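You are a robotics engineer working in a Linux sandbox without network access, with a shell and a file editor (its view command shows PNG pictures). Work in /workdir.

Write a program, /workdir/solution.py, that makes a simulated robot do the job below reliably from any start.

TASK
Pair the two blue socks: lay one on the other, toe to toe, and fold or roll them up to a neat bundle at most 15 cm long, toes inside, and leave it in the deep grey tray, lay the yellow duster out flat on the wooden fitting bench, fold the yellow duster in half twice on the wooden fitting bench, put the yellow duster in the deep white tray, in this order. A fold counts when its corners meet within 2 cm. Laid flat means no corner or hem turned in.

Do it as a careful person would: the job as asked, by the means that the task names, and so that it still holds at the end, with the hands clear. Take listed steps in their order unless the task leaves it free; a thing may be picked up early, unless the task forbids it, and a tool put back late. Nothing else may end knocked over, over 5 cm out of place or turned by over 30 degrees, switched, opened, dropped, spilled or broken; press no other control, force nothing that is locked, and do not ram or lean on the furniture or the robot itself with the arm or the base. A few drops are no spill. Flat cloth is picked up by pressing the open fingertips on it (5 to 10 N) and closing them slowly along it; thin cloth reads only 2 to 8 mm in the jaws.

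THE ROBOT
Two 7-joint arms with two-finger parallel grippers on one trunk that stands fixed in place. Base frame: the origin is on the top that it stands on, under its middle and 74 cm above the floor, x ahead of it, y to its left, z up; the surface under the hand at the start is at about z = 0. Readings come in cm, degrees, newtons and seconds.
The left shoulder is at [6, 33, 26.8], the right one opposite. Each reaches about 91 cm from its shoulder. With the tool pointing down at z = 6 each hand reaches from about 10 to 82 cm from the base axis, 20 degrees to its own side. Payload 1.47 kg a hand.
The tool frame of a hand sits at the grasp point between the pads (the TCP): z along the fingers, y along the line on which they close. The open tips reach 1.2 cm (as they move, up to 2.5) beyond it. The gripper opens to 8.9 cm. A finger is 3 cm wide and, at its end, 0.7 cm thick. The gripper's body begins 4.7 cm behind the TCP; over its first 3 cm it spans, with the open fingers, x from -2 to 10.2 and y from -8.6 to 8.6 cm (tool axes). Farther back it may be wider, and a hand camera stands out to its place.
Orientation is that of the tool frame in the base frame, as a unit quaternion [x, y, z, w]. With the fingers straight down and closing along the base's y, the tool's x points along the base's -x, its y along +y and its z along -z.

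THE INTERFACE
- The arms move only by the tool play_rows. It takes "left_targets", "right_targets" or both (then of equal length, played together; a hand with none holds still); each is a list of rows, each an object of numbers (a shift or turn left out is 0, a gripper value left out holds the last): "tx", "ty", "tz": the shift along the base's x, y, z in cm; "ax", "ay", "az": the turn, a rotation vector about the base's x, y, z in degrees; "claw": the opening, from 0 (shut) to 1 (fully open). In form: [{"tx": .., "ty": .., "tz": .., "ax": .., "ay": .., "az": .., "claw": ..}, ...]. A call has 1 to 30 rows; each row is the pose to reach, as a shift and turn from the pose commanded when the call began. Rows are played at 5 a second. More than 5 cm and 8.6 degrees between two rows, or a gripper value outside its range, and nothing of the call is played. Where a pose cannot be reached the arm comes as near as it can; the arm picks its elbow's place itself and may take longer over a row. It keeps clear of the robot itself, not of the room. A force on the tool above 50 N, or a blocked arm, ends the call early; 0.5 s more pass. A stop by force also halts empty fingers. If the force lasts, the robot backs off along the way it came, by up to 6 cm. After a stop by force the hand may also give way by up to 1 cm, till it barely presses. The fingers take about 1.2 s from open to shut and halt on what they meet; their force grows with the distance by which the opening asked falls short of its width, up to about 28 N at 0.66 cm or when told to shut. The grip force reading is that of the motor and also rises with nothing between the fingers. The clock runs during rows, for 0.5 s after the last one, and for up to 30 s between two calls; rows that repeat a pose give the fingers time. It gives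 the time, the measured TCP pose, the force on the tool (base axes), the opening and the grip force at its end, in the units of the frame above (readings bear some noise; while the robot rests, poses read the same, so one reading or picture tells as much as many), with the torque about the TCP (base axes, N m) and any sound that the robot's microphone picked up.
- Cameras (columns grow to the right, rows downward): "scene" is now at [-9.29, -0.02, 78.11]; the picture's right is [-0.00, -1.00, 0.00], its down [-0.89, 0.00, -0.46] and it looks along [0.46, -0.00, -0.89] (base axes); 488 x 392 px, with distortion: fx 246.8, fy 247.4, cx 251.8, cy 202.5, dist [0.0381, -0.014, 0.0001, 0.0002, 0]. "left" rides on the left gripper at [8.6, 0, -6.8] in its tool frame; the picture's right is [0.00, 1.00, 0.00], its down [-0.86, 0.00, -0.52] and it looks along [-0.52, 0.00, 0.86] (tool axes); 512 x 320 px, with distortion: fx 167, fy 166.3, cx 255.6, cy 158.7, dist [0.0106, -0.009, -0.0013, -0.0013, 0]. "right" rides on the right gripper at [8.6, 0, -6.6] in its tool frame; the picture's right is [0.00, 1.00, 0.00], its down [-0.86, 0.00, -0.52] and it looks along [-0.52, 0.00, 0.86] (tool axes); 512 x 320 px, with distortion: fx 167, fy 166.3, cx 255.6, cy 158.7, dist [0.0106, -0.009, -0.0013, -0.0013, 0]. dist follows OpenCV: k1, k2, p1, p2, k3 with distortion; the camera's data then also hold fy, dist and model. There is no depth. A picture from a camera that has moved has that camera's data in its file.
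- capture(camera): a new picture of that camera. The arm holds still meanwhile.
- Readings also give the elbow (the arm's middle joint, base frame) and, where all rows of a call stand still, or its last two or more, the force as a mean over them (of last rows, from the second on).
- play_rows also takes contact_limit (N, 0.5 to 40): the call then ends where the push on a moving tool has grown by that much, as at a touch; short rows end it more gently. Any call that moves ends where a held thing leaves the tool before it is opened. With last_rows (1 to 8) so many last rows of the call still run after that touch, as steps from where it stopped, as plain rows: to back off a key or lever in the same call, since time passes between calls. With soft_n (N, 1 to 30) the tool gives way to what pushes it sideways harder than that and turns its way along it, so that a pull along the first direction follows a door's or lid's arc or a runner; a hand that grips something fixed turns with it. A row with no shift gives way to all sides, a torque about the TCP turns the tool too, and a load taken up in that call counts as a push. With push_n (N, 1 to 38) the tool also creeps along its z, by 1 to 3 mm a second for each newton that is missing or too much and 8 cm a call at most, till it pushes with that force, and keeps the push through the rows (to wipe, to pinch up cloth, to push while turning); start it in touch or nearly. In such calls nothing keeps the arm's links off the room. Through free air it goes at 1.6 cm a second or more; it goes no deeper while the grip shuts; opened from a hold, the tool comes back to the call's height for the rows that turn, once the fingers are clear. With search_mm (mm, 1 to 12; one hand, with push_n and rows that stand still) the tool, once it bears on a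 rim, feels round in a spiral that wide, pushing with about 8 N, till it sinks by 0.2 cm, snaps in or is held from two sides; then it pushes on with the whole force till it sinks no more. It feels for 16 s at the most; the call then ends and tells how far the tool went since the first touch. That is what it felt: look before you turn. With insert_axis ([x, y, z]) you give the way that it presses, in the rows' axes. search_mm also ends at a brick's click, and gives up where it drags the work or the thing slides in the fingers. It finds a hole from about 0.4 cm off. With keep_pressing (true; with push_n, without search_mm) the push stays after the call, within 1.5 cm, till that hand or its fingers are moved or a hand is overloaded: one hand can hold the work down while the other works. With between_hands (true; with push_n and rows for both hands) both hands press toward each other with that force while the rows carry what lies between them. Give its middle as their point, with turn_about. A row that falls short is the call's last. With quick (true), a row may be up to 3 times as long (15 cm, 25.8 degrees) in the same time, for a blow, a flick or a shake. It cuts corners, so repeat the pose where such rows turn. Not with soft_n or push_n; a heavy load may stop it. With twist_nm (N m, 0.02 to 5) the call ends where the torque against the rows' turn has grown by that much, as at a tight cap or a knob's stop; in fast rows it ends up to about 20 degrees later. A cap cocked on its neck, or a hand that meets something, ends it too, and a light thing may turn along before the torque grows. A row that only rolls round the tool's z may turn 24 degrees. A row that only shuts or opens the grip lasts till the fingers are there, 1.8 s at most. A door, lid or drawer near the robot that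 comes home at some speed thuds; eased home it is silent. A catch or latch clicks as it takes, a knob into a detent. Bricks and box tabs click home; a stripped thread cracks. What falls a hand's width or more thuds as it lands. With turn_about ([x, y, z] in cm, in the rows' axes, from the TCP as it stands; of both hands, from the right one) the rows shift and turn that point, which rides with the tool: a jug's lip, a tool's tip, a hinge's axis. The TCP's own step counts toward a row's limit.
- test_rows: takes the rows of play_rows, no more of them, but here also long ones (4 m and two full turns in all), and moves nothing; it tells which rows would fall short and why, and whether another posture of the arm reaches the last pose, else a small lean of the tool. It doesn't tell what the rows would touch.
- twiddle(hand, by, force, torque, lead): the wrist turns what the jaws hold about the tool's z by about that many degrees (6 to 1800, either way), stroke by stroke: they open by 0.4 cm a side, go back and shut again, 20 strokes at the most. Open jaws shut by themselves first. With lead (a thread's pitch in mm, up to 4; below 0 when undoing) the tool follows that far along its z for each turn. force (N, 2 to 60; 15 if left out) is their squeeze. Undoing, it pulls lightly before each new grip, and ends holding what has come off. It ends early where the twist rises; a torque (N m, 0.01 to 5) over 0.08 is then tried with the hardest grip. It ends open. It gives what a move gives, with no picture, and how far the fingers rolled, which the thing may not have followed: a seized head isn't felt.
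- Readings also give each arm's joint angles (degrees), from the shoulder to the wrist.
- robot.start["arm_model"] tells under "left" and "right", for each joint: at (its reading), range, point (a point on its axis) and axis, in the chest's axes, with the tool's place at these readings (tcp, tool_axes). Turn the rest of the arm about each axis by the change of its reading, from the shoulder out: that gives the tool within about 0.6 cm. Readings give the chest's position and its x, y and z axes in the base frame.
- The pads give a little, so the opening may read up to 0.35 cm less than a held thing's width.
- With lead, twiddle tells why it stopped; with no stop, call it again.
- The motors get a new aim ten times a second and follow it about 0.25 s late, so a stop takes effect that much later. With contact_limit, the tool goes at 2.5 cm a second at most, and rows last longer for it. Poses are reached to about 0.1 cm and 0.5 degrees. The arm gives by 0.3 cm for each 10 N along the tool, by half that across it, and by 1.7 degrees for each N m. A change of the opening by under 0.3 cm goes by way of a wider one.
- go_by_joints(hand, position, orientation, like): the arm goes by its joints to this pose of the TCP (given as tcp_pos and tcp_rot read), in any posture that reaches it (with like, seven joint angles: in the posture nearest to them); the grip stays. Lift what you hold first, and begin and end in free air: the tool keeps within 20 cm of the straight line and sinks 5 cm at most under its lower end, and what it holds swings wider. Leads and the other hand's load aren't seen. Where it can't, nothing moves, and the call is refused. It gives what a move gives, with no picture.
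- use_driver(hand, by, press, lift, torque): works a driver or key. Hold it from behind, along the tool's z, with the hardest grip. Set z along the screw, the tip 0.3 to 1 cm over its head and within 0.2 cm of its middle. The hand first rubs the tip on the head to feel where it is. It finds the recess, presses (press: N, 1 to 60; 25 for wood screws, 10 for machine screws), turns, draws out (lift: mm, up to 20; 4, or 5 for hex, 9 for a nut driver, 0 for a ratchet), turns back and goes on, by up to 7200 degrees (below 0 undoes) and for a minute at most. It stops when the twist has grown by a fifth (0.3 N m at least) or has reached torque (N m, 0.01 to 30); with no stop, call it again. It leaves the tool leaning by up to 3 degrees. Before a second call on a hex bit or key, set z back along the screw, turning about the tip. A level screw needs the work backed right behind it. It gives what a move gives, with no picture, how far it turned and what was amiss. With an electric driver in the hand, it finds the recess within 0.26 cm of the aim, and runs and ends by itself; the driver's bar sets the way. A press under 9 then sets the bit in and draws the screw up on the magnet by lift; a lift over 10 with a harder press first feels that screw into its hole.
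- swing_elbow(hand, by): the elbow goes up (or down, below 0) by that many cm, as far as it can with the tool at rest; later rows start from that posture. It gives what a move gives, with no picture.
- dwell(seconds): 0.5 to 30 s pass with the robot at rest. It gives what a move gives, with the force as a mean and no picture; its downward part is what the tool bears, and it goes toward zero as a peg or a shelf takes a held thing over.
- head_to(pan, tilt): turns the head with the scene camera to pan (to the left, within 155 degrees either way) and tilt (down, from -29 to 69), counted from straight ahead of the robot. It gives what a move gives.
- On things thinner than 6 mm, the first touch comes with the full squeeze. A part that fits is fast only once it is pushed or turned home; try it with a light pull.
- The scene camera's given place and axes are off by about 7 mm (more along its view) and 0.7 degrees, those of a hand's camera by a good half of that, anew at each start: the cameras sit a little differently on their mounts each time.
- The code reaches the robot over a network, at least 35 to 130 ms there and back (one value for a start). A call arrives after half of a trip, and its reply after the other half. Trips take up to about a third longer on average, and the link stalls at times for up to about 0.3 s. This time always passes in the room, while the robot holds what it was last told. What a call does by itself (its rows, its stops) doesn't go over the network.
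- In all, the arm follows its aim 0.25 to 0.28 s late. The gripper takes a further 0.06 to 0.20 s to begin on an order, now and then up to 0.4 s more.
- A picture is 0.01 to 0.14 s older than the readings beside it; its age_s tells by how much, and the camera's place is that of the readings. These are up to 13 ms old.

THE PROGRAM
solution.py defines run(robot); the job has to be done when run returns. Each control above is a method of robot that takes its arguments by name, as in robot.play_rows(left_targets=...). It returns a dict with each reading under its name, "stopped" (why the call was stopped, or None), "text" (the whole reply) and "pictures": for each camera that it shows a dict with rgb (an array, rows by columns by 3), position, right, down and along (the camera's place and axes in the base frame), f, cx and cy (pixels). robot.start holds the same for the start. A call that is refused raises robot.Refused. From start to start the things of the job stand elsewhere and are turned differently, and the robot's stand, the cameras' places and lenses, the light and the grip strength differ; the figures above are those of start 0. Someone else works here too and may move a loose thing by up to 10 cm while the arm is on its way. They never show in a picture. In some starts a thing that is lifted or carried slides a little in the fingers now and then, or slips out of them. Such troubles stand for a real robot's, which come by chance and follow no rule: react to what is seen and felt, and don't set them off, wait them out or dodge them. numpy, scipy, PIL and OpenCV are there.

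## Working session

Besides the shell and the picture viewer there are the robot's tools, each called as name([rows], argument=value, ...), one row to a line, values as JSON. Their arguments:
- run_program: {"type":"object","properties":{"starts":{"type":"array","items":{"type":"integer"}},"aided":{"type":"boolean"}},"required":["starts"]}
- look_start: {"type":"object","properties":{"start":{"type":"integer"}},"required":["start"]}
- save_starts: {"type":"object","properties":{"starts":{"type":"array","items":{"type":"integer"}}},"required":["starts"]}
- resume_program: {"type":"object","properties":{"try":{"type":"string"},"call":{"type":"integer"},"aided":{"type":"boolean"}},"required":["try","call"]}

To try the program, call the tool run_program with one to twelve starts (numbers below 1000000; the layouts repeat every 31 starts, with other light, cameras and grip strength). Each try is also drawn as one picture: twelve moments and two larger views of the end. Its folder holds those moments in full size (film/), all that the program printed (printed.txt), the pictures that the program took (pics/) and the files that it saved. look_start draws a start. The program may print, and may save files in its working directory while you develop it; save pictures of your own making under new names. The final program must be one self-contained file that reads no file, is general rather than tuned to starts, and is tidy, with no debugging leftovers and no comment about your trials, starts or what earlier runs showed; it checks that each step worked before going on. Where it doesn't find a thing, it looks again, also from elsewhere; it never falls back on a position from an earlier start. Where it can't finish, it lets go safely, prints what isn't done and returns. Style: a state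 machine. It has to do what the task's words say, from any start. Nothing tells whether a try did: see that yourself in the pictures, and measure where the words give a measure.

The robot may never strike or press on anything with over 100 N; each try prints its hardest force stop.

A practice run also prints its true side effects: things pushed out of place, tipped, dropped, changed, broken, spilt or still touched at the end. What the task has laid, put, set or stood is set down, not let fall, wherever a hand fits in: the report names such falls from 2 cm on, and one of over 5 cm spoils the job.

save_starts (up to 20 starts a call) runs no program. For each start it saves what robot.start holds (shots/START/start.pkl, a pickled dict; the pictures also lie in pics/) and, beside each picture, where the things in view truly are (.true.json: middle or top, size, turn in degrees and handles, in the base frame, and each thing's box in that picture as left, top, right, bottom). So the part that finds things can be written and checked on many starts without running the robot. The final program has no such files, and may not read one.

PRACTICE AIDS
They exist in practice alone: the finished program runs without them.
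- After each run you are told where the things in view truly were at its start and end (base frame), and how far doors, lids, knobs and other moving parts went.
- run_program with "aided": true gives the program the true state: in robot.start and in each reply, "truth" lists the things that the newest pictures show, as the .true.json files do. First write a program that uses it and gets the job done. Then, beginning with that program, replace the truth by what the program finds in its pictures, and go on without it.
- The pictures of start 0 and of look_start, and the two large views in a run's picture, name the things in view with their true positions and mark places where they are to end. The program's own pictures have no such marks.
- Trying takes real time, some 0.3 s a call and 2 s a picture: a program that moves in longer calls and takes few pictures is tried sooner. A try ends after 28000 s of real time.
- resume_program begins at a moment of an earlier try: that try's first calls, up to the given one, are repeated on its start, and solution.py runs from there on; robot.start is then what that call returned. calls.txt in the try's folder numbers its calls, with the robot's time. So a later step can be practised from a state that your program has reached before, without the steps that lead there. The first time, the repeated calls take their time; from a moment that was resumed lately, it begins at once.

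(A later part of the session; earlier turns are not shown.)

run_program(starts=[0,1,2,3,5,7,9,14,16,19,24,30], aided=true)

```text
start 0: the program ran to its end; ended at 398 s after 208 calls; force stops 0; side effects: none; picture: runs/027_start0/film.png
truly, at the start (base frame, cm): blue sock middle [40.0, 58.6, 0.3], its own corners (two of the hem, then the upper outer ends) [[21.9, 63.0, 0.6], [39.4, 50.2, 0.2], [59.4, 60.1, 0.3], [55.7, 66.7, 0.6]], the middle of its top edge [37.2, 59.8, 0.2], 100% lying open; blue sock middle [40.0, 46.9, 0.3], its own corners (two of the hem, then the upper outer ends) [[21.9, 51.3, 0.6], [39.4, 38.5, 0.2], [59.4, 48.4, 0.3], [55.7, 55.0, 0.6]], the middle of its top edge [37.2, 48.1, 0.2], 100% lying open; yellow duster middle [56.2, 32.4, 1.9], its own corners [[65.4, 38.7, 1.5], [64.7, 28.0, 0.3], [45.4, 26.5, 0.5], [60.3, 42.5, 1.5]], 30% lying open; wooden fitting bench top [34.5, -0.5, 0.0], turned -90.0 degrees; deep white tray top [25.5, 9.8, 0.4], turned -34.0 degrees; deep white tray middle [25.5, 9.8, 2.3], turned -34.0 degrees; deep grey tray middle [7.2, 54.9, 2.3], turned -92.0 degrees
truly, at the end (base frame, cm): blue sock middle [7.2, 56.8, 2.3], its own corners (two of the hem, then the upper outer ends) [[4.1, 61.6, 0.6], [13.8, 58.4, 2.6], [5.8, 56.8, 1.6], [4.9, 55.1, 0.9]], the middle of its top edge [6.2, 57.3, 2.2], 30% lying open; yellow duster middle [22.2, 7.4, 2.8], its own corners [[34.6, 12.1, 0.7], [27.1, 5.3, 0.7], [26.1, 0.1, 2.2], [33.0, 9.5, 1.3]], 31% lying open; wooden fitting bench top [34.5, -0.5, 0.0], turned -90.0 degrees; deep white tray top [25.5, 9.8, 0.4], turned -34.0 degrees; deep grey tray middle [7.2, 54.9, 2.3], turned -92.0 degrees; deep white tray middle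 [25.5, 9.8, 2.3], turned -34.0 degrees

start 1: the program ran to its end; ended at 373 s after 190 calls; force stops 0; side effects: duster is still touched; picture: runs/027_start1/film.png
truly, at the start (base frame, cm): deep grey tray top [11.0, 69.5, 0.4], turned -88.0 degrees; blue sock middle [40.0, 78.6, 0.3], its own corners (two of the hem, then the upper outer ends) [[21.9, 83.0, 0.6], [39.4, 70.2, 0.2], [59.4, 80.1, 0.3], [55.7, 86.7, 0.6]], the middle of its top edge [37.2, 79.8, 0.2], 100% lying open; blue sock middle [40.0, 66.9, 0.3], its own corners (two of the hem, then the upper outer ends) [[21.9, 71.3, 0.6], [39.4, 58.5, 0.2], [59.4, 68.4, 0.3], [55.7, 75.0, 0.6]], the middle of its top edge [37.2, 68.1, 0.2], 100% lying open; yellow duster middle [56.2, 52.4, 1.9], its own corners [[65.4, 58.7, 1.5], [64.7, 48.0, 0.3], [45.4, 46.5, 0.5], [60.3, 62.5, 1.5]], 30% lying open; wooden fitting bench top [34.5, 19.5, 0.0], turned -90.0 degrees; deep white tray top [30.2, 33.6, 0.4], turned 82.0 degrees; deep white tray middle [30.2, 33.6, 2.3], turned 82.0 degrees
truly, at the end (base frame, cm): deep grey tray top [11.0, 69.5, 0.4], turned -88.0 degrees; blue sock middle [9.5, 71.5, 2.0], its own corners (two of the hem, then the upper outer ends) [[16.0, 68.5, 1.5], [12.9, 67.7, 2.6], [14.1, 69.5, 0.8], [13.9, 76.1, 0.9]], the middle of its top edge [7.8, 75.2, 3.0], 35% lying open; blue sock middle [9.5, 71.0, 2.1], its own corners (two of the hem, then the upper outer ends) [[15.8, 70.3, 2.2], [13.3, 66.8, 3.9], [13.1, 67.3, 0.6], [13.9, 73.8, 0.6]], the middle of its top edge [10.9, 75.4, 2.0], 30% lying open; yellow duster middle [24.7, 33.2, 7.7], its own corners [[32.1, 32.4, 0.8], [31.8, 37.7, 7.9], [33.7, 33.8, 5.1], [30.4, 34.9, 0.7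]], 15% lying open; wooden fitting bench top [34.5, 19.5, 0.0], turned -90.0 degrees; deep white tray middle [30.2, 33.6, 2.3], turned 82.0 degrees; deep grey tray middle [11.0, 69.5, 2.3], turned -88.0 degrees
EXC Setback('the left hand fell short')

start 2: the program ran to its end; ended at 396 s after 202 calls; force stops 0; side effects: none; picture: runs/027_start2/film.png
truly, at the start (base frame, cm): deep grey tray top [1.9, 79.2, 0.4], turned -87.0 degrees; blue sock middle [34.9, 83.7, 0.3], its own corners (two of the hem, then the upper outer ends) [[16.9, 88.0, 0.6], [34.3, 75.2, 0.2], [54.4, 85.1, 0.3], [50.6, 91.7, 0.6]], the middle of its top edge [32.2, 84.8, 0.2], 100% lying open; blue sock middle [35.0, 72.0, 0.3], its own corners (two of the hem, then the upper outer ends) [[16.9, 76.3, 0.6], [34.3, 63.5, 0.2], [54.4, 73.4, 0.3], [50.6, 80.0, 0.6]], the middle of its top edge [32.2, 73.1, 0.2], 100% lying open; yellow duster middle [51.2, 57.5, 1.9], its own corners [[60.4, 63.7, 1.5], [59.6, 53.0, 0.3], [40.4, 51.5, 0.5], [55.3, 67.5, 1.5]], 30% lying open; wooden fitting bench top [29.5, 24.5, 0.0], turned -90.0 degrees; deep white tray middle [6.8, 52.7, 2.3], turned 172.0 degrees
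truly, at the end (base frame, cm): blue sock middle [1.4, 77.7, 1.8], its own corners (two of the hem, then the upper outer ends) [[-0.7, 79.4, 0.5], [9.6, 75.7, 1.5], [-4.8, 75.9, 1.3], [-4.2, 77.3, 2.5]], the middle of its top edge [5.4, 83.0, 1.7], 51% lying open; yellow duster middle [23.6, 28.4, 0.7], its own corners [[24.4, 43.9, 1.9], [10.8, 20.5, 1.2], [10.6, 20.8, 0.4], [25.6, 43.6, 0.5]], 51% lying open; wooden fitting bench top [29.5, 24.5, 0.0], turned -90.0 degrees; deep white tray middle [6.8, 52.7, 2.3], turned 172.0 degrees; deep grey tray middle [1.9, 79.2, 2.3], turned -87.0 degrees
EXC Setback('the right hand fell short')

start 3: the program ran to its end; ended at 448 s after 237 calls; force stops 0; side effects: none; picture: runs/027_start3/film.png
truly, at the start (base frame, cm): deep grey tray top [37.1, 52.4, 0.4], turned -143.0 degrees; blue sock middle [62.7, 34.4, 0.3], its own corners (two of the hem, then the upper outer ends) [[53.0, 50.3, 0.6], [56.3, 28.9, 0.2], [77.5, 21.7, 0.3], [79.4, 29.0, 0.6]], the middle of its top edge [61.5, 37.2, 0.2], 100% lying open; blue sock middle [54.4, 26.1, 0.3], its own corners (two of the hem, then the upper outer ends) [[44.7, 42.0, 0.6], [48.0, 20.6, 0.2], [69.2, 13.4, 0.3], [71.2, 20.7, 0.6]], the middle of its top edge [53.2, 28.9, 0.2], 100% lying open; yellow duster middle [55.6, 4.4, 1.9], its own corners [[66.6, 2.3, 1.5], [58.5, -4.7, 0.3], [43.8, 7.8, 0.5], [65.6, 8.6, 1.5]], 30% lying open; wooden fitting bench top [17.0, -3.5, 0.0], turned -135.0 degrees; deep white tray top [16.0, 11.4, 0.4], turned 52.0 degrees; deep grey tray middle [37.1, 52.4, 2.3], turned -143.0 degrees
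truly, at the end (base frame, cm): deep grey tray top [37.1, 52.4, 0.4], turned -143.0 degrees; blue sock middle [36.9, 53.8, 1.7], its own corners (two of the hem, then the upper outer ends) [[42.1, 46.2, 0.7], [29.3, 56.0, 3.3], [39.0, 47.4, 0.7], [43.1, 52.0, 0.5]], the middle of its top edge [37.4, 58.4, 1.4], 45% lying open; blue sock middle [36.0, 53.8, 2.0], its own corners (two of the hem, then the upper outer ends) [[43.9, 47.4, 1.9], [28.1, 56.2, 5.2], [37.0, 47.4, 0.6], [41.7, 52.5, 0.5]], the middle of its top edge [36.9, 57.9, 3.2], 44% lying open; yellow duster middle [15.9, 11.2, 2.1], its own corners [[22.3, 9.6, 5.3], [24.9, 13.4, 0.7], [25.2, 11.3, 0.7], [22.1, 10.8, 0.7]], 25% lying open; wooden fitting bench top [17.0, -3.5, 0.0], turned -135.0 degrees; deep white tray top [16.0, 11.4, 0.4], turned 52.0 degrees; deep white tray middle [16.0, 11.4, 2.3], turned 52.0 degrees

start 5: the program ran to its end; ended at 406 s after 203 calls; force stops 0; side effects: none; picture: runs/027_start5/film.png
truly, at the start (base frame, cm): deep grey tray top [45.9, 58.1, 0.4], turned -135.0 degrees; blue sock middle [73.3, 45.0, 0.3], its own corners (two of the hem, then the upper outer ends) [[63.6, 60.9, 0.6], [66.9, 39.5, 0.2], [88.1, 32.3, 0.3], [90.0, 39.6, 0.6]], the middle of its top edge [72.1, 47.8, 0.2], 100% lying open; blue sock middle [65.0, 36.7, 0.3], its own corners (two of the hem, then the upper outer ends) [[55.3, 52.6, 0.6], [58.6, 31.2, 0.2], [79.8, 24.0, 0.3], [81.8, 31.3, 0.6]], the middle of its top edge [63.8, 39.5, 0.2], 100% lying open; yellow duster middle [66.2, 15.0, 1.9], its own corners [[77.2, 12.9, 1.5], [69.1, 5.9, 0.3], [54.4, 18.4, 0.5], [76.2, 19.2, 1.5]], 30% lying open; wooden fitting bench top [27.6, 7.1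, 0.0], turned -135.0 degrees; deep white tray top [36.6, 14.0, 0.4], turned -48.0 degrees; deep grey tray middle [45.9, 58.1, 2.3], turned -135.0 degrees; deep white tray middle [36.6, 14.0, 2.3], turned -48.0 degrees
truly, at the end (base frame, cm): deep grey tray top [45.9, 58.1, 0.4], turned -135.0 degrees; blue sock middle [45.1, 59.2, 2.1], its own corners (two of the hem, then the upper outer ends) [[48.3, 60.3, 2.2], [51.0, 59.8, 2.6], [50.2, 62.2, 0.8], [46.4, 65.0, 0.6]], the middle of its top edge [43.2, 63.1, 1.6], 31% lying open; blue sock middle [46.0, 58.6, 2.2], its own corners (two of the hem, then the upper outer ends) [[46.4, 60.7, 1.9], [51.4, 58.1, 2.5], [52.1, 59.7, 0.6], [47.4, 63.1, 0.7]], the middle of its top edge [44.3, 63.5, 3.0], 35% lying open; yellow duster middle [34.1, -20.2, 0.9], its own corners [[41.0, -32.4, 1.6], [25.4, -20.9, 1.0], [41.8, -3.5, 0.3], [36.4, -29.2, 0.3]], 55% lying open; wooden fitting bench top [27.6, 7.1, 0.0], turned -135.0 degrees; deep white tray top [37.8, 13.5, 0.4], turned -50.0 degrees; deep white tray middle [37.8, 13.5, 2.3], turned -50.0 degrees

start 7: the program ran to its end; ended at 377 s after 196 calls; force stops 0; side effects: none; picture: runs/027_start7/film.png
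truly, at the start (base frame, cm): blue sock middle [40.0, 58.6, 0.3], its own corners (two of the hem, then the upper outer ends) [[21.9, 63.0, 0.6], [39.4, 50.2, 0.2], [59.4, 60.1, 0.3], [55.7, 66.7, 0.6]], the middle of its top edge [37.2, 59.8, 0.2], 100% lying open; blue sock middle [40.0, 46.9, 0.3], its own corners (two of the hem, then the upper outer ends) [[21.9, 51.3, 0.6], [39.4, 38.5, 0.2], [59.4, 48.4, 0.3], [55.7, 55.0, 0.6]], the middle of its top edge [37.2, 48.1, 0.2], 100% lying open; yellow duster middle [56.2, 32.4, 1.9], its own corners [[65.4, 38.7, 1.5], [64.7, 28.0, 0.3], [45.4, 26.5, 0.5], [60.3, 42.5, 1.5]], 30% lying open; wooden fitting bench top [34.5, -0.5, 0.0], turned -90.0 degrees; deep white tray top [16.5, 13.0, 0.4], turned 88.0 degrees; deep grey tray middle [11.6, 51.8, 2.3], turned -89.0 degrees; deep white tray middle [16.5, 13.0, 2.3], turned 88.0 degrees
truly, at the end (base frame, cm): blue sock middle [12.4, 52.0, 2.3], its own corners (two of the hem, then the upper outer ends) [[5.6, 53.8, 0.5], [7.5, 54.0, 3.3], [9.5, 52.0, 0.8], [10.0, 46.6, 1.2]], the middle of its top edge [14.9, 49.9, 4.1], 32% lying open; blue sock middle [12.0, 52.5, 2.4], its own corners (two of the hem, then the upper outer ends) [[5.5, 50.6, 1.4], [7.6, 55.6, 5.5], [8.6, 54.5, 0.6], [10.1, 48.3, 0.5]], the middle of its top edge [11.9, 48.5, 2.3], 32% lying open; yellow duster middle [17.6, 14.4, 1.8], its own corners [[24.7, 20.5, 1.9], [24.1, 20.8, 1.5], [23.5, 20.5, 0.7], [24.5, 19.2, 2.5]], 24% lying open; wooden fitting bench top [34.5, -0.5, 0.0], turned -90.0 degrees; deep white tray top [16.5, 13.0, 0.4], turned 88.0 degrees; deep grey tray middle [11.6, 51.8, 2.3], turned -89.0 degrees; deep white tray middle [16.5, 13.0, 2.3], turned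 88.0 degrees

start 9: the program ran to its end; ended at 472 s after 249 calls; force stops 0; side effects: none; picture: runs/027_start9/film.png
truly, at the start (base frame, cm): blue sock middle [40.0, 58.7, 0.3], its own corners (two of the hem, then the upper outer ends) [[21.9, 63.0, 0.6], [39.3, 50.2, 0.2], [59.4, 60.1, 0.3], [55.6, 66.7, 0.6]], the middle of its top edge [37.2, 59.8, 0.2], 100% lying open; blue sock middle [40.0, 47.0, 0.3], its own corners (two of the hem, then the upper outer ends) [[21.9, 51.3, 0.6], [39.3, 38.5, 0.2], [59.4, 48.4, 0.3], [55.6, 55.0, 0.6]], the middle of its top edge [37.2, 48.1, 0.2], 100% lying open; yellow duster middle [56.2, 32.5, 1.9], its own corners [[65.4, 38.7, 1.5], [64.6, 28.0, 0.3], [45.4, 26.5, 0.5], [60.3, 42.5, 1.5]], 30% lying open; wooden fitting bench top [34.5, -0.5, 0.0], turned -90.0 degrees; deep white tray top [24.0, 18.1, 0.4], turned -77.0 degrees; deep white tray middle [24.0, 18.1, 2.3], turned -77.0 degrees; deep grey tray middle [8.5, 52.5, 2.3], turned -78.0 degrees
truly, at the end (base frame, cm): blue sock middle [7.9, 53.5, 2.0], its own corners (two of the hem, then the upper outer ends) [[9.3, 53.3, 2.0], [13.5, 50.6, 2.6], [13.5, 52.7, 0.6], [11.6, 58.1, 0.6]], the middle of its top edge [8.5, 58.0, 1.8], 30% lying open; blue sock middle [8.3, 52.6, 2.0], its own corners (two of the hem, then the upper outer ends) [[8.8, 54.5, 1.9], [13.3, 49.1, 2.1], [13.2, 48.9, 0.9], [11.8, 55.5, 0.5]], the middle of its top edge [9.6, 57.6, 3.2], 34% lying open; yellow duster middle [26.4, 17.8, 2.3], its own corners [[26.7, 18.4, 0.7], [24.9, 14.1, 1.1], [23.4, 14.5, 0.7], [27.6, 16.6, 0.7]], 26% lying open; wooden fitting bench top [34.5, -0.5, 0.0], turned -90.0 degrees; deep white tray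 top [23.6, 19.2, 0.4], turned -77.0 degrees; deep white tray middle [23.6, 19.2, 2.3], turned -77.0 degrees; deep grey tray middle [8.5, 52.5, 2.3], turned -78.0 degrees

start 14: the program ran to its end; ended at 525 s after 268 calls; force stops 0; side effects: none; picture: runs/027_start14/film.png
truly, at the start (base frame, cm): blue sock middle [40.0, 78.6, 0.3], its own corners (two of the hem, then the upper outer ends) [[21.9, 83.0, 0.6], [39.4, 70.2, 0.2], [59.4, 80.1, 0.3], [55.7, 86.7, 0.6]], the middle of its top edge [37.2, 79.8, 0.2], 100% lying open; blue sock middle [40.0, 66.9, 0.3], its own corners (two of the hem, then the upper outer ends) [[21.9, 71.3, 0.6], [39.4, 58.5, 0.2], [59.4, 68.4, 0.3], [55.7, 75.0, 0.6]], the middle of its top edge [37.2, 68.1, 0.2], 100% lying open; yellow duster middle [56.2, 52.4, 1.9], its own corners [[65.4, 58.7, 1.5], [64.7, 48.0, 0.3], [45.4, 46.5, 0.5], [60.3, 62.5, 1.5]], 30% lying open; wooden fitting bench top [34.5, 19.5, 0.0], turned -90.0 degrees; deep white tray top [26.2, 43.5, 0.4], turned -78.0 degrees; deep white tray middle [26.2, 43.5, 2.3], turned -78.0 degrees
truly, at the end (base frame, cm): deep grey tray top [8.4, 72.0, 0.4], turned -92.0 degrees; blue sock middle [7.0, 72.6, 1.8], its own corners (two of the hem, then the upper outer ends) [[5.7, 74.9, 1.6], [11.8, 68.2, 1.6], [11.8, 68.3, 0.6], [10.6, 75.0, 0.5]], the middle of its top edge [9.6, 77.1, 3.1], 42% lying open; yellow duster middle [27.4, 39.5, 2.3], its own corners [[30.0, 49.2, 2.6], [31.8, 48.4, 1.0], [27.9, 38.3, 3.6], [23.9, 47.6, 4.5]], 25% lying open; wooden fitting bench top [34.5, 19.5, 0.0], turned -90.0 degrees; deep white tray top [26.2, 43.5, 0.4], turned -78.0 degrees; deep white tray middle [26.2, 43.5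, 2.3], turned -78.0 degrees; deep grey tray middle [8.4, 72.0, 2.3], turned -92.0 degrees

start 16: the program ran to its end; ended at 476 s after 236 calls; force stops 0; side effects: none; picture: runs/027_start16/film.png
truly, at the start (base frame, cm): deep grey tray top [6.1, 78.9, 0.4], turned -87.0 degrees; blue sock middle [34.9, 83.7, 0.3], its own corners (two of the hem, then the upper outer ends) [[16.9, 88.0, 0.6], [34.3, 75.2, 0.2], [54.4, 85.1, 0.3], [50.6, 91.7, 0.6]], the middle of its top edge [32.2, 84.8, 0.2], 100% lying open; blue sock middle [35.0, 72.0, 0.3], its own corners (two of the hem, then the upper outer ends) [[16.9, 76.3, 0.6], [34.3, 63.5, 0.2], [54.4, 73.4, 0.3], [50.6, 80.0, 0.6]], the middle of its top edge [32.2, 73.1, 0.2], 100% lying open; yellow duster middle [51.2, 57.5, 1.9], its own corners [[60.4, 63.7, 1.5], [59.6, 53.0, 0.3], [40.4, 51.5, 0.5], [55.3, 67.5, 1.5]], 30% lying open; wooden fitting bench top [29.5, 24.5, 0.0], turned -90.0 degrees; deep white tray top [4.6, 53.2, 0.4], turned 82.0 degrees
truly, at the end (base frame, cm): deep grey tray top [6.1, 78.9, 0.4], turned -87.0 degrees; blue sock middle [4.4, 80.4, 2.3], its own corners (two of the hem, then the upper outer ends) [[8.2, 79.0, 1.7], [8.7, 76.1, 2.9], [8.7, 77.3, 0.6], [8.2, 83.7, 0.8]], the middle of its top edge [5.9, 84.5, 2.5], 25% lying open; blue sock middle [4.3, 79.2, 2.3], its own corners (two of the hem, then the upper outer ends) [[7.9, 80.5, 2.0], [8.3, 74.4, 3.4], [7.7, 74.8, 0.6], [7.0, 81.5, 0.5]], the middle of its top edge [7.5, 83.7, 3.5], 33% lying open; yellow duster middle [4.1, 55.0, 2.2], its own corners [[7.0, 46.4, 2.1], [10.6, 50.9, 0.7], [7.7, 51.0, 0.7], [-5.3, 46.7, 3.5]], 29% lying open; deep white tray top [4.4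, 53.2, 0.4], turned 83.0 degrees; deep white tray middle [4.4, 53.2, 2.3], turned 83.0 degrees; deep grey tray middle [6.1, 78.9, 2.3], turned -87.0 degrees

start 19: the program ran to its end; ended at 391 s after 203 calls; force stops 0; side effects: duster is still touched; picture: runs/027_start19/film.png
truly, at the start (base frame, cm): blue sock middle [40.0, 58.7, 0.3], its own corners (two of the hem, then the upper outer ends) [[21.9, 63.0, 0.6], [39.3, 50.2, 0.2], [59.4, 60.1, 0.3], [55.6, 66.7, 0.6]], the middle of its top edge [37.2, 59.8, 0.2], 100% lying open; blue sock middle [40.0, 47.0, 0.3], its own corners (two of the hem, then the upper outer ends) [[21.9, 51.3, 0.6], [39.3, 38.5, 0.2], [59.4, 48.4, 0.3], [55.6, 55.0, 0.6]], the middle of its top edge [37.2, 48.1, 0.2], 100% lying open; yellow duster middle [56.2, 32.5, 1.9], its own corners [[65.4, 38.7, 1.5], [64.6, 28.0, 0.3], [45.4, 26.5, 0.5], [60.3, 42.5, 1.5]], 30% lying open; wooden fitting bench top [34.5, -0.5, 0.0], turned -90.0 degrees; deep white tray top [30.3, 21.4, 0.4], turned -123.0 degrees; deep white tray middle [30.3, 21.4, 2.3], turned -123.0 degrees; deep grey tray middle [6.7, 53.6, 2.3], turned -86.0 degrees
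truly, at the end (base frame, cm): blue sock middle [5.3, 53.7, 2.5], its own corners (two of the hem, then the upper outer ends) [[5.8, 55.8, 0.5], [6.4, 58.7, 3.4], [7.1, 52.8, 0.7], [4.3, 51.4, 2.8]], the middle of its top edge [2.0, 55.3, 2.0], 33% lying open; yellow duster middle [26.2, 25.1, 8.1], its own corners [[28.6, 18.6, 16.1], [23.8, 18.7, 12.0], [23.8, 18.7, 10.9], [19.7, 26.3, 10.5]], 16% lying open; wooden fitting bench top [34.5, -0.5, 0.0], turned -90.0 degrees; deep white tray middle [30.3, 21.4, 2.3], turned -123.0 degrees; deep grey tray middle [6.7, 53.6, 2.3], turned -86.0 degrees
EXC Setback('the left hand fell short')

start 24: the program ran to its end; ended at 431 s after 228 calls; force stops 0; side effects: none; picture: runs/027_start24/film.png
truly, at the start (base frame, cm): deep grey tray top [41.9, 58.9, 0.4], turned -132.0 degrees; blue sock middle [69.7, 41.5, 0.3], its own corners (two of the hem, then the upper outer ends) [[60.0, 57.3, 0.6], [63.3, 35.9, 0.2], [84.6, 28.7, 0.3], [86.5, 36.0, 0.6]], the middle of its top edge [68.6, 44.2, 0.2], 100% lying open; blue sock middle [61.5, 33.2, 0.3], its own corners (two of the hem, then the upper outer ends) [[51.8, 49.0, 0.6], [55.1, 27.7, 0.2], [76.3, 20.5, 0.3], [78.2, 27.8, 0.6]], the middle of its top edge [60.3, 35.9, 0.2], 100% lying open; yellow duster middle [62.7, 11.5, 1.9], its own corners [[73.6, 9.4, 1.5], [65.5, 2.4, 0.3], [50.8, 14.9, 0.5], [72.7, 15.6, 1.5]], 30% lying open; wooden fitting bench top [24.0, 3.5, 0.0], turned -135.0 degrees; deep white tray top [25.4, 22.0, 0.4], turned -20.0 degrees; deep grey tray middle [41.9, 58.9, 2.3], turned -132.0 degrees; deep white tray middle [25.4, 22.0, 2.3], turned -20.0 degrees
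truly, at the end (base frame, cm): deep grey tray top [41.9, 58.9, 0.4], turned -132.0 degrees; blue sock middle [40.4, 60.9, 1.8], its own corners (two of the hem, then the upper outer ends) [[40.1, 60.4, 1.3], [43.0, 53.9, 2.3], [40.7, 56.2, 1.0], [44.5, 62.3, 0.5]], the middle of its top edge [46.1, 62.1, 1.0], 32% lying open; blue sock middle [40.5, 61.1, 1.8], its own corners (two of the hem, then the upper outer ends) [[41.3, 63.1, 1.4], [41.7, 54.4, 2.1], [40.7, 55.4, 0.6], [43.6, 61.8, 0.5]], the middle of its top edge [46.1, 62.5, 2.4], 41% lying open; yellow duster middle [25.5, 21.1, 2.0], its own corners [[33.2, 26.3, 0.7], [34.5, 25.2, 0.8], [34.3, 24.6, 1.6], [31.5, 21.8, 0.6]], 25% lying open; wooden fitting bench top [24.0, 3.5, 0.0], turned -135.0 degrees; deep white tray top [25.4, 22.0, 0.4], turned -20.0 degrees; deep white tray middle [25.4, 22.0, 2.3], turned -20.0 degrees

start 30: the program ran to its end; ended at 475 s after 252 calls; force stops 0; side effects: none; picture: runs/027_start30/film.png
truly, at the start (base frame, cm): deep grey tray top [3.0, 64.0, 0.4], turned -98.0 degrees; blue sock middle [35.0, 73.7, 0.3], its own corners (two of the hem, then the upper outer ends) [[16.9, 78.0, 0.6], [34.3, 65.2, 0.2], [54.4, 75.1, 0.3], [50.6, 81.7, 0.6]], the middle of its top edge [32.2, 74.8, 0.2], 100% lying open; blue sock middle [35.0, 62.0, 0.3], its own corners (two of the hem, then the upper outer ends) [[16.9, 66.3, 0.6], [34.3, 53.5, 0.2], [54.4, 63.4, 0.3], [50.6, 70.0, 0.6]], the middle of its top edge [32.2, 63.1, 0.2], 100% lying open; yellow duster middle [51.2, 47.5, 1.9], its own corners [[60.4, 53.7, 1.5], [59.6, 43.0, 0.3], [40.4, 41.5, 0.5], [55.3, 57.5, 1.5]], 30% lying open; wooden fitting bench top [29.5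, 14.5, 0.0], turned -90.0 degrees; deep white tray top [29.1, 25.0, 0.4], turned -172.0 degrees; deep white tray middle [29.1, 25.0, 2.3], turned -172.0 degrees
truly, at the end (base frame, cm): deep grey tray top [2.3, 64.1, 0.4], turned -98.0 degrees; blue sock middle [-0.1, 65.3, 1.9], its own corners (two of the hem, then the upper outer ends) [[9.9, 63.8, 0.8], [-2.0, 60.2, 2.1], [5.2, 63.0, 0.8], [3.7, 69.5, 0.6]], the middle of its top edge [-3.2, 68.3, 2.4], 44% lying open; blue sock middle [0.1, 63.6, 1.9], its own corners (two of the hem, then the upper outer ends) [[10.9, 64.5, 1.2], [-2.0, 58.0, 3.4], [4.9, 60.8, 0.6], [3.0, 67.6, 0.5]], the middle of its top edge [-1.2, 66.8, 3.5], 46% lying open; yellow duster middle [28.4, 30.4, 2.9], its own corners [[31.3, 38.6, 4.7], [30.4, 38.6, 5.5], [30.3, 36.2, 7.9], [23.2, 33.7, 5.1]], 21% lying open; wooden fitting bench top [29.5, 14.5, 0.0], turned -90.0 degrees; deep white tray top [29.1, 25.0, 0.4], turned -172.0 degrees; deep white tray middle [29.1, 25.0, 2.3], turned -172.0 degrees; deep grey tray middle [2.3, 64.1, 2.3], turned -98.0 degrees
```

```bash
cd /workdir && ls && ls runs 2>/dev/null | tail -3; python dev/rep.py 027
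```

```text
__pycache__
dev
pics
runs
shots
solution.py
src
src_v1
src_v2
start0
view
027_start5
027_start7
027_start9
0 (L0,397.7s) TOES_ACROSS=1,TOES=(lean=20,height=2.2),HEELS=(bite=4,lean=20,short=2),BUNDLE=(bite=6.5),GRIP_SIDE=-90,HALVED=(bite=2.6,lean=25,short=3.2),QUARTERED=(bite=4.5),DUSTER_SIDE=90
   | S1 337:36.7x15.4 toe(-1.0,0.8) cuff(1.6,-2.6) | S2 175:21.2x10.3 T(5.6,-5.1)(5.1,-4.6) | S3 120:14.6x11.4/15.1 T(1.8,-2.7)(-1.8,1.0) H(5.7,4.9) | !stow_socks: the grey tray is not where it was | S3 122:14.5x11.5/15.4 T(-1.1,1.8)(-3.1,3.1) H(4.0,8.0) | S4 170:16.0x15.5/17.1 T(-8.7,1.9)(-9.9,-0.4) H(-2.3,9.6) | D0 0.3 | D0 0.59 | D0 1.0 813:30.1x27.8 | D1 431:28.8x15.5 m0.9,1.1 | D2 230:15.7x15.4 m3.3 u0.2,-0.6,-3.1 v0.9,0.9,0.7 top3.4 | D3 272:22.7x14.6 m14.7 u4.5,14.6,11.6 v-2.8,-1.9,-1.3 top7.1
1 (L1,372.5s) TOES_ACROSS=1,TOES=(lean=35,height=2.5),HEELS=(bite=4,lean=35,wipe=4,short=2),BUNDLE=(bite=8),HALVED=(bite=3.3,lean=0,short=4.3),QUARTERED=(bite=3.8)
   | S1 331:36.6x15.6 toe(-1.7,1.5) cuff(0.6,-1.7) | S2 161:20.8x9.9 T(4.1,-3.8)(2.9,-2.8) | S3 112:12.8x10.9/13.8 T(-0.6,0.7)(-0.7,2.7) H(2.8,3.9) | S4 126:13.0x11.9/14.0 T(-2.3,-0.0)(-2.7,1.7) H(-0.3,3.7) | D0 0.3 | D0 0.57 | D0 0.97 796:29.5x28.5 | D1 427:28.9x15.5 m0.8,1.7 | D2 221:15.2x15.2 m2.6 u0.6,0.0,-2.0 v-0.7,-0.3,-1.3 top5.3 | !stow_duster: the white tray is not where it was
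2 (L2,396.4s) TOES_ACROSS=1,TOES=(lean=20,height=2.2),HEELS=(bite=4,lean=0,short=1.5),BUNDLE=(bite=5),GRIP_SIDE=-90,HALVED=(bite=4.2,lean=25,wipe=5,short=4.7),QUARTERED=(bite=3.2)
   | S1 325:36.6x15.1 toe(-0.5,0.7) cuff(0.9,-0.1) | S2 166:20.6x10.4 T(8.0,-4.7)(7.4,-4.8) | S3 118:12.1x11.8/14.5 T(5.1,-4.1)(1.6,-1.8) H(6.8,6.0) | !stow_socks: the grey tray is not where it was | S3 131:14.9x12.3/16.8 T(-4.5,1.3)(-6.5,2.2) H(-2.9,9.3) | !stow_socks: the grey tray is not where it was | S3 181:19.8x13.1/20.1 T(6.3,-11.0)(9.5,-5.7) H(-3.3,-8.5) | S4 183:17.8x12.9/18.6 T(-2.4,-4.1)(-0.7,-6.6) H(-13.3,-4.7) | D0 0.3 | D0 0.56 | D0 0.97 802:29.7x28.1 | D1 415:28.6x15.5 m0.4,1.2 | !fold_in_quarter: the right hand fell short
3 (L3,448.1s) TOES_ACROSS=1,TOES=(lean=35,height=2.5),HEELS=(bite=4,lean=35,short=2),BUNDLE=(bite=6.5),HALVED=(bite=4.2,lean=0,wipe=5,short=5),QUARTERED=(bite=6.5)
   | !survey: stopped (right hand): the arm was blocked (forearm on somethin | S1 333:36.8x15.2 toe(-1.3,1.3) cuff(0.3,-1.6) | S2 168:20.5x10.3 T(7.4,-5.4)(7.2,-4.9) | S3 119:12.9x11.6/14.6 T(4.3,-5.0)(3.6,-3.3) H(8.5,4.7) | S4 180:19.7x11.8/20.6 T(-5.1,-1.2)(-4.6,0.9) H(12.5,3.0) | D0 0.3 | D0 0.57 | D0 0.91 746:29.9x27.9 | D0 1.0 823:30.1x27.8 | D1 444:31.3x14.7 m1.5,1.9 | D2 236:17.0x14.6 m5.0 u0.0,0.1,-4.3 v1.9,1.4,-0.6 top5.8 | D3 211:15.8x14.3 m4.6 u2.4,3.8,-0.8 v2.0,0.4,0.9 top6.1
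5 (L5,405.7s) TOES_ACROSS=0,TOES=(lean=0,bite=3.5),HEELS=(bite=3,lean=20,short=1.5),BUNDLE=(bite=8),GRIP_SIDE=90,HALVED=(bite=3.3,lean=25,height=3,jaws=5,short=3.8),QUARTERED=(bite=6.5,press=0.7)
   | S1 360:35.9x16.5 toe(-0.4,0.6) cuff(-1.0,-2.8) | S2 228:23.8x11.0 T(5.0,-3.9)(4.3,-2.4) | S3 119:12.7x11.0/14.5 T(2.9,-2.9)(2.1,-1.1) H(1.5,2.7) | S4 131:13.6x11.6/14.9 T(2.5,-2.3)(1.7,-0.5) H(1.7,3.3) | D0 0.35 | D0 0.64 | D0 0.52 | !spread_duster: the right arm would touch a wall | D0 0.54 | !spread_duster: stopped in row 15 (right hand): the arm was blocked (forearm o | D0 0.31 | !inspect_duster0: no clear view of the duster | D0 0.55 | !inspect_duster0: no clear view of the duster | D0 0.55
7 (L7,376.9s) TOES_ACROSS=1,TOES=(lean=0),HEELS=(bite=4,lean=0,short=2.5),BUNDLE=(bite=6.5),HALVED=(bite=4.2,lean=0,short=5),QUARTERED=(bite=5.5),DUSTER_SIDE=180
   | S1 351:36.3x15.9 toe(-0.6,0.7) cuff(-0.6,-1.7) | S2 179:20.5x10.6 T(3.6,-4.5)(4.0,-4.2) | S3 128:13.9x11.7/15.9 T(-2.3,-0.0)(-2.9,4.4) H(2.6,3.8) | S4 128:13.3x12.4/14.4 T(-3.9,0.1)(-3.1,3.2) H(-0.7,4.5) | D0 0.3 | D0 0.58 | D0 1.0 812:30.0x27.8 | D1 416:28.4x15.3 m0.3,1.0 | D2 217:15.4x14.6 m1.3 u0.2,0.1,-1.0 v0.1,-0.1,-0.6 top3.6 | D3 206:15.9x14.3 m1.6 u0.4,0.1,-1.2 v0.6,1.2,1.1 top4.3
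9 (L9,471.4s) TOES_ACROSS=0,TOES=(lean=0),HEELS=(bite=5.5,lean=0,short=3),BUNDLE=(bite=8),HALVED=(bite=4.2,lean=45,height=2.3,jaws=3.5,short=4),QUARTERED=(bite=4.5)
   | S1 353:36.4x16.0 toe(-1.0,1.1) cuff(-0.3,-2.9) | S2 217:23.1x10.6 T(6.7,-4.2)(5.2,-2.0) | S3 117:12.4x11.0/14.3 T(3.4,-2.6)(3.3,-1.2) H(2.3,3.8) | S4 124:12.4x11.6/14.8 T(3.1,-3.0)(2.9,-1.7) H(-0.1,3.2) | D0 0.3 | D0 0.64 | D0 1.0 801:29.8x27.7 | D1 417:28.5x15.3 m0.2,0.6 | D2 217:15.4x14.5 m1.6 u-0.4,0.0,-1.5 v0.7,0.2,0.5 top3.5 | !stow_duster: the white tray is not where it was | D2 154:17.3x10.7 m5.8 u0.8,-2.3,-2.2 v-0.9,4.0,4.0 top7.8 | !stow_duster: the right hand fell short | D2 210:17.8x15.8 m5.2 u5.0,1.6,4.7 v1.6,-1.7,0.2 top6.8 | !stow_duster: the white tray is not where it was | D2 209:19.2x15.1 m5.2 u-0.9,1.7,0.6 v5.1,1.1,4.6 top6.7 | !stow_duster: the white tray is not where it was
14 (L14,525.0s) TOES_ACROSS=0,TOES=(lean=20,bite=3.5),HEELS=(bite=4,lean=20,short=1),BUNDLE=(bite=6.5),HALVED=(bite=3.3,lean=45,height=2.3,jaws=3.5,short=3.3),QUARTERED=(bite=5.5),DUSTER_SIDE=-90
   | S1 340:36.4x15.6 toe(-0.2,0.4) cuff(0.5,-1.8) | S2 221:23.5x11.2 T(6.9,-3.5)(5.7,-2.4) | S3 129:13.4x11.6/15.0 T(4.4,-3.2)(3.8,-1.4) H(0.8,4.5) | S4 143:14.1x12.6/15.2 T(4.8,-4.2)(4.1,-2.4) H(0.0,3.5) | D0 0.3 | D0 0.55 | D0 0.98 770:28.8x27.9 | D0 1.0 809:29.5x27.9 | D1 414:28.7x15.0 m0.4,0.9 | D2 271:20.5x17.8 m15.5 u-15.1,-0.7,-0.3 v3.7,0.5,-1.1 top3.9 | !stow_duster: the white tray is not where it was | D2 175:21.5x12.1 m16.6 u-0.5,-14.8,-0.2 v-1.2,-7.7,-0.6 top7.1 | !stow_duster: the white tray is not where it was | D2 197:18.9x14.4 m14.4 u3.9,3.6,-6.7 v-5.6,-2.4,-12.5 top9.0 | !stow_duster: the left hand holds nothing | D2 216:19.0x14.8 m13.0 u1.7,2.7,-7.4 v-1.6,-6.9,-10.6 top7.3 | !stow_duster: the white tray is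 not where it was
16 (L16,475.6s) TOES_ACROSS=0,TOES=(lean=0,wipe=4),HEELS=(bite=5.5,lean=0,wipe=5,short=3),BUNDLE=(bite=5),HALVED=(bite=4.2,lean=25,height=3,jaws=5,short=4.7),QUARTERED=(bite=4.5),DUSTER_SIDE=180
   | S1 349:36.1x16.3 toe(-1.3,0.8) cuff(-1.4,-2.0) | S2 208:23.4x10.6 T(2.8,-1.3)(2.3,-0.5) | S3 120:12.0x11.1/15.0 T(1.8,-1.5)(1.9,-0.4) H(2.2,4.4) | S4 122:12.4x11.9/14.2 T(-0.8,-2.3)(-0.9,-0.8) H(-0.6,3.8) | D0 0.3 | D0 0.57 | D0 0.89 | D0 1.0 822:29.8x28.1 | D1 420:28.8x15.2 m0.4,0.7 | D2 226:15.4x15.3 m1.8 u-0.2,1.2,-0.6 v0.4,0.1,-0.2 top3.5 | !stow_duster: the white tray is not where it was | D2 171:16.2x16.2 m12.6 u-2.2,-11.9,-8.8 v1.7,4.1,5.9 top7.8 | D3 250:20.0x17.1 m16.4 u-12.3,-12.8,-15.7 v-0.2,-4.8,-4.8 top5.6
19 (L19,390.7s) TOES_ACROSS=0,TOES=(lean=35,bite=3.5),HEELS=(bite=5.5,lean=35,short=2),BUNDLE=(bite=6.5),GRIP_SIDE=90,HALVED=(bite=3.3,lean=45,height=2.3,jaws=3,wipe=5,short=3.3),QUARTERED=(bite=5.5),DUSTER_SIDE=90
   | S1 324:36.6x15.2 toe(-0.7,1.0) cuff(1.0,-1.5) | S2 210:23.6x10.9 T(7.6,-4.3)(6.1,-2.3) | S3 115:13.1x10.8/14.1 T(5.9,-3.8)(4.8,-1.5) H(2.4,3.0) | !stow_socks: the grey tray is not where it was | S3 120:14.0x11.1/14.8 T(3.9,-1.9)(2.8,-0.1) H(-0.7,2.7) | S4 161:16.0x14.7/19.3 T(-3.3,1.7)(1.4,-4.1) H(-5.6,3.6) | D0 0.3 | D0 0.59 | D0 1.0 787:29.5x27.3 | D1 420:28.7x15.3 m0.2,0.9 | D2 275:20.8x17.8 m15.4 u14.1,14.0,15.0 v-2.9,-2.7,-3.5 top3.6 | !stow_duster: the white tray is not where it was
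24 (L24,430.6s) TOES_ACROSS=0,TOES=(lean=35,wipe=4),HEELS=(bite=4,lean=35,wipe=4,short=1),BUNDLE=(bite=4),HALVED=(bite=5,lean=45,height=2.3,jaws=3.5,short=4.7,wipe=5),QUARTERED=(bite=4.5,press=0.7)
   | S1 333:36.5x15.2 toe(-0.0,1.2) cuff(0.9,-0.6) | S2 205:23.0x10.8 T(6.5,-2.8)(6.2,-1.1) | S3 124:13.0x11.2/14.4 T(4.2,-2.5)(3.8,0.3) H(-0.2,4.2) | S4 143:14.3x12.1/15.5 T(2.6,-3.7)(2.6,-0.8) H(-1.3,4.0) | D0 0.3 | D0 0.61 | !spread_duster: stopped in row 8 (right hand): the arm was blocked (forearm on | D0 0.54 | !spread_duster: stopped in row 10 (right hand): the arm was blocked (forearm o | D0 0.42 | D0 1.0 817:29.9x28.1 | D1 431:28.9x15.5 m0.4,0.8 | D2 218:15.5x14.8 m1.8 u0.4,0.6,-1.1 v0.1,-0.5,-1.1 top3.3 | D3 208:15.0x14.9 m4.8 u4.8,4.2,3.5 v0.2,1.8,1.8 top4.2
30 (L30,474.5s) TOES_ACROSS=1,TOES=(lean=0),HEELS=(bite=4,lean=0,wipe=4,short=2.5),BUNDLE=(bite=5),HALVED=(bite=3.3,lean=0,wipe=5,short=4.3),QUARTERED=(bite=4.5),DUSTER_SIDE=-90
   | S1 339:36.6x15.2 toe(-0.9,1.0) cuff(1.0,-1.8) | S2 171:20.1x11.2 T(7.7,-4.9)(8.9,-4.8) | S3 153:17.2x13.1/17.5 T(-2.7,-0.1)(-4.1,3.4) H(9.0,6.1) | S4 190:18.7x14.1/20.3 T(-6.8,1.6)(-5.6,2.0) H(7.4,4.4) | D0 0.3 | D0 0.55 | D0 0.89 | D0 1.0 827:29.7x28.2 | D1 433:29.2x15.4 m0.7,1.2 | D2 230:15.9x15.3 m3.2 u-0.0,-1.4,-3.1 v1.2,1.6,0.4 top4.4 | !stow_duster: the white tray is not where it was | D2 181:15.9x14.9 m9.5 u0.8,0.5,-1.4 v-9.4,-0.7,-2.2 top7.9 | !stow_duster: the right hand fell short | D2 179:16.0x14.8 m9.5 u0.6,0.5,-1.4 v-9.4,-0.7,-2.2 top7.9 | !stow_duster: the right hand fell short | D2 179:16.0x14.7 m9.5 u0.6,0.5,-1.4 v-9.4,-0.7,-2.2 top7.9 | !stow_duster: the right hand fell short
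```

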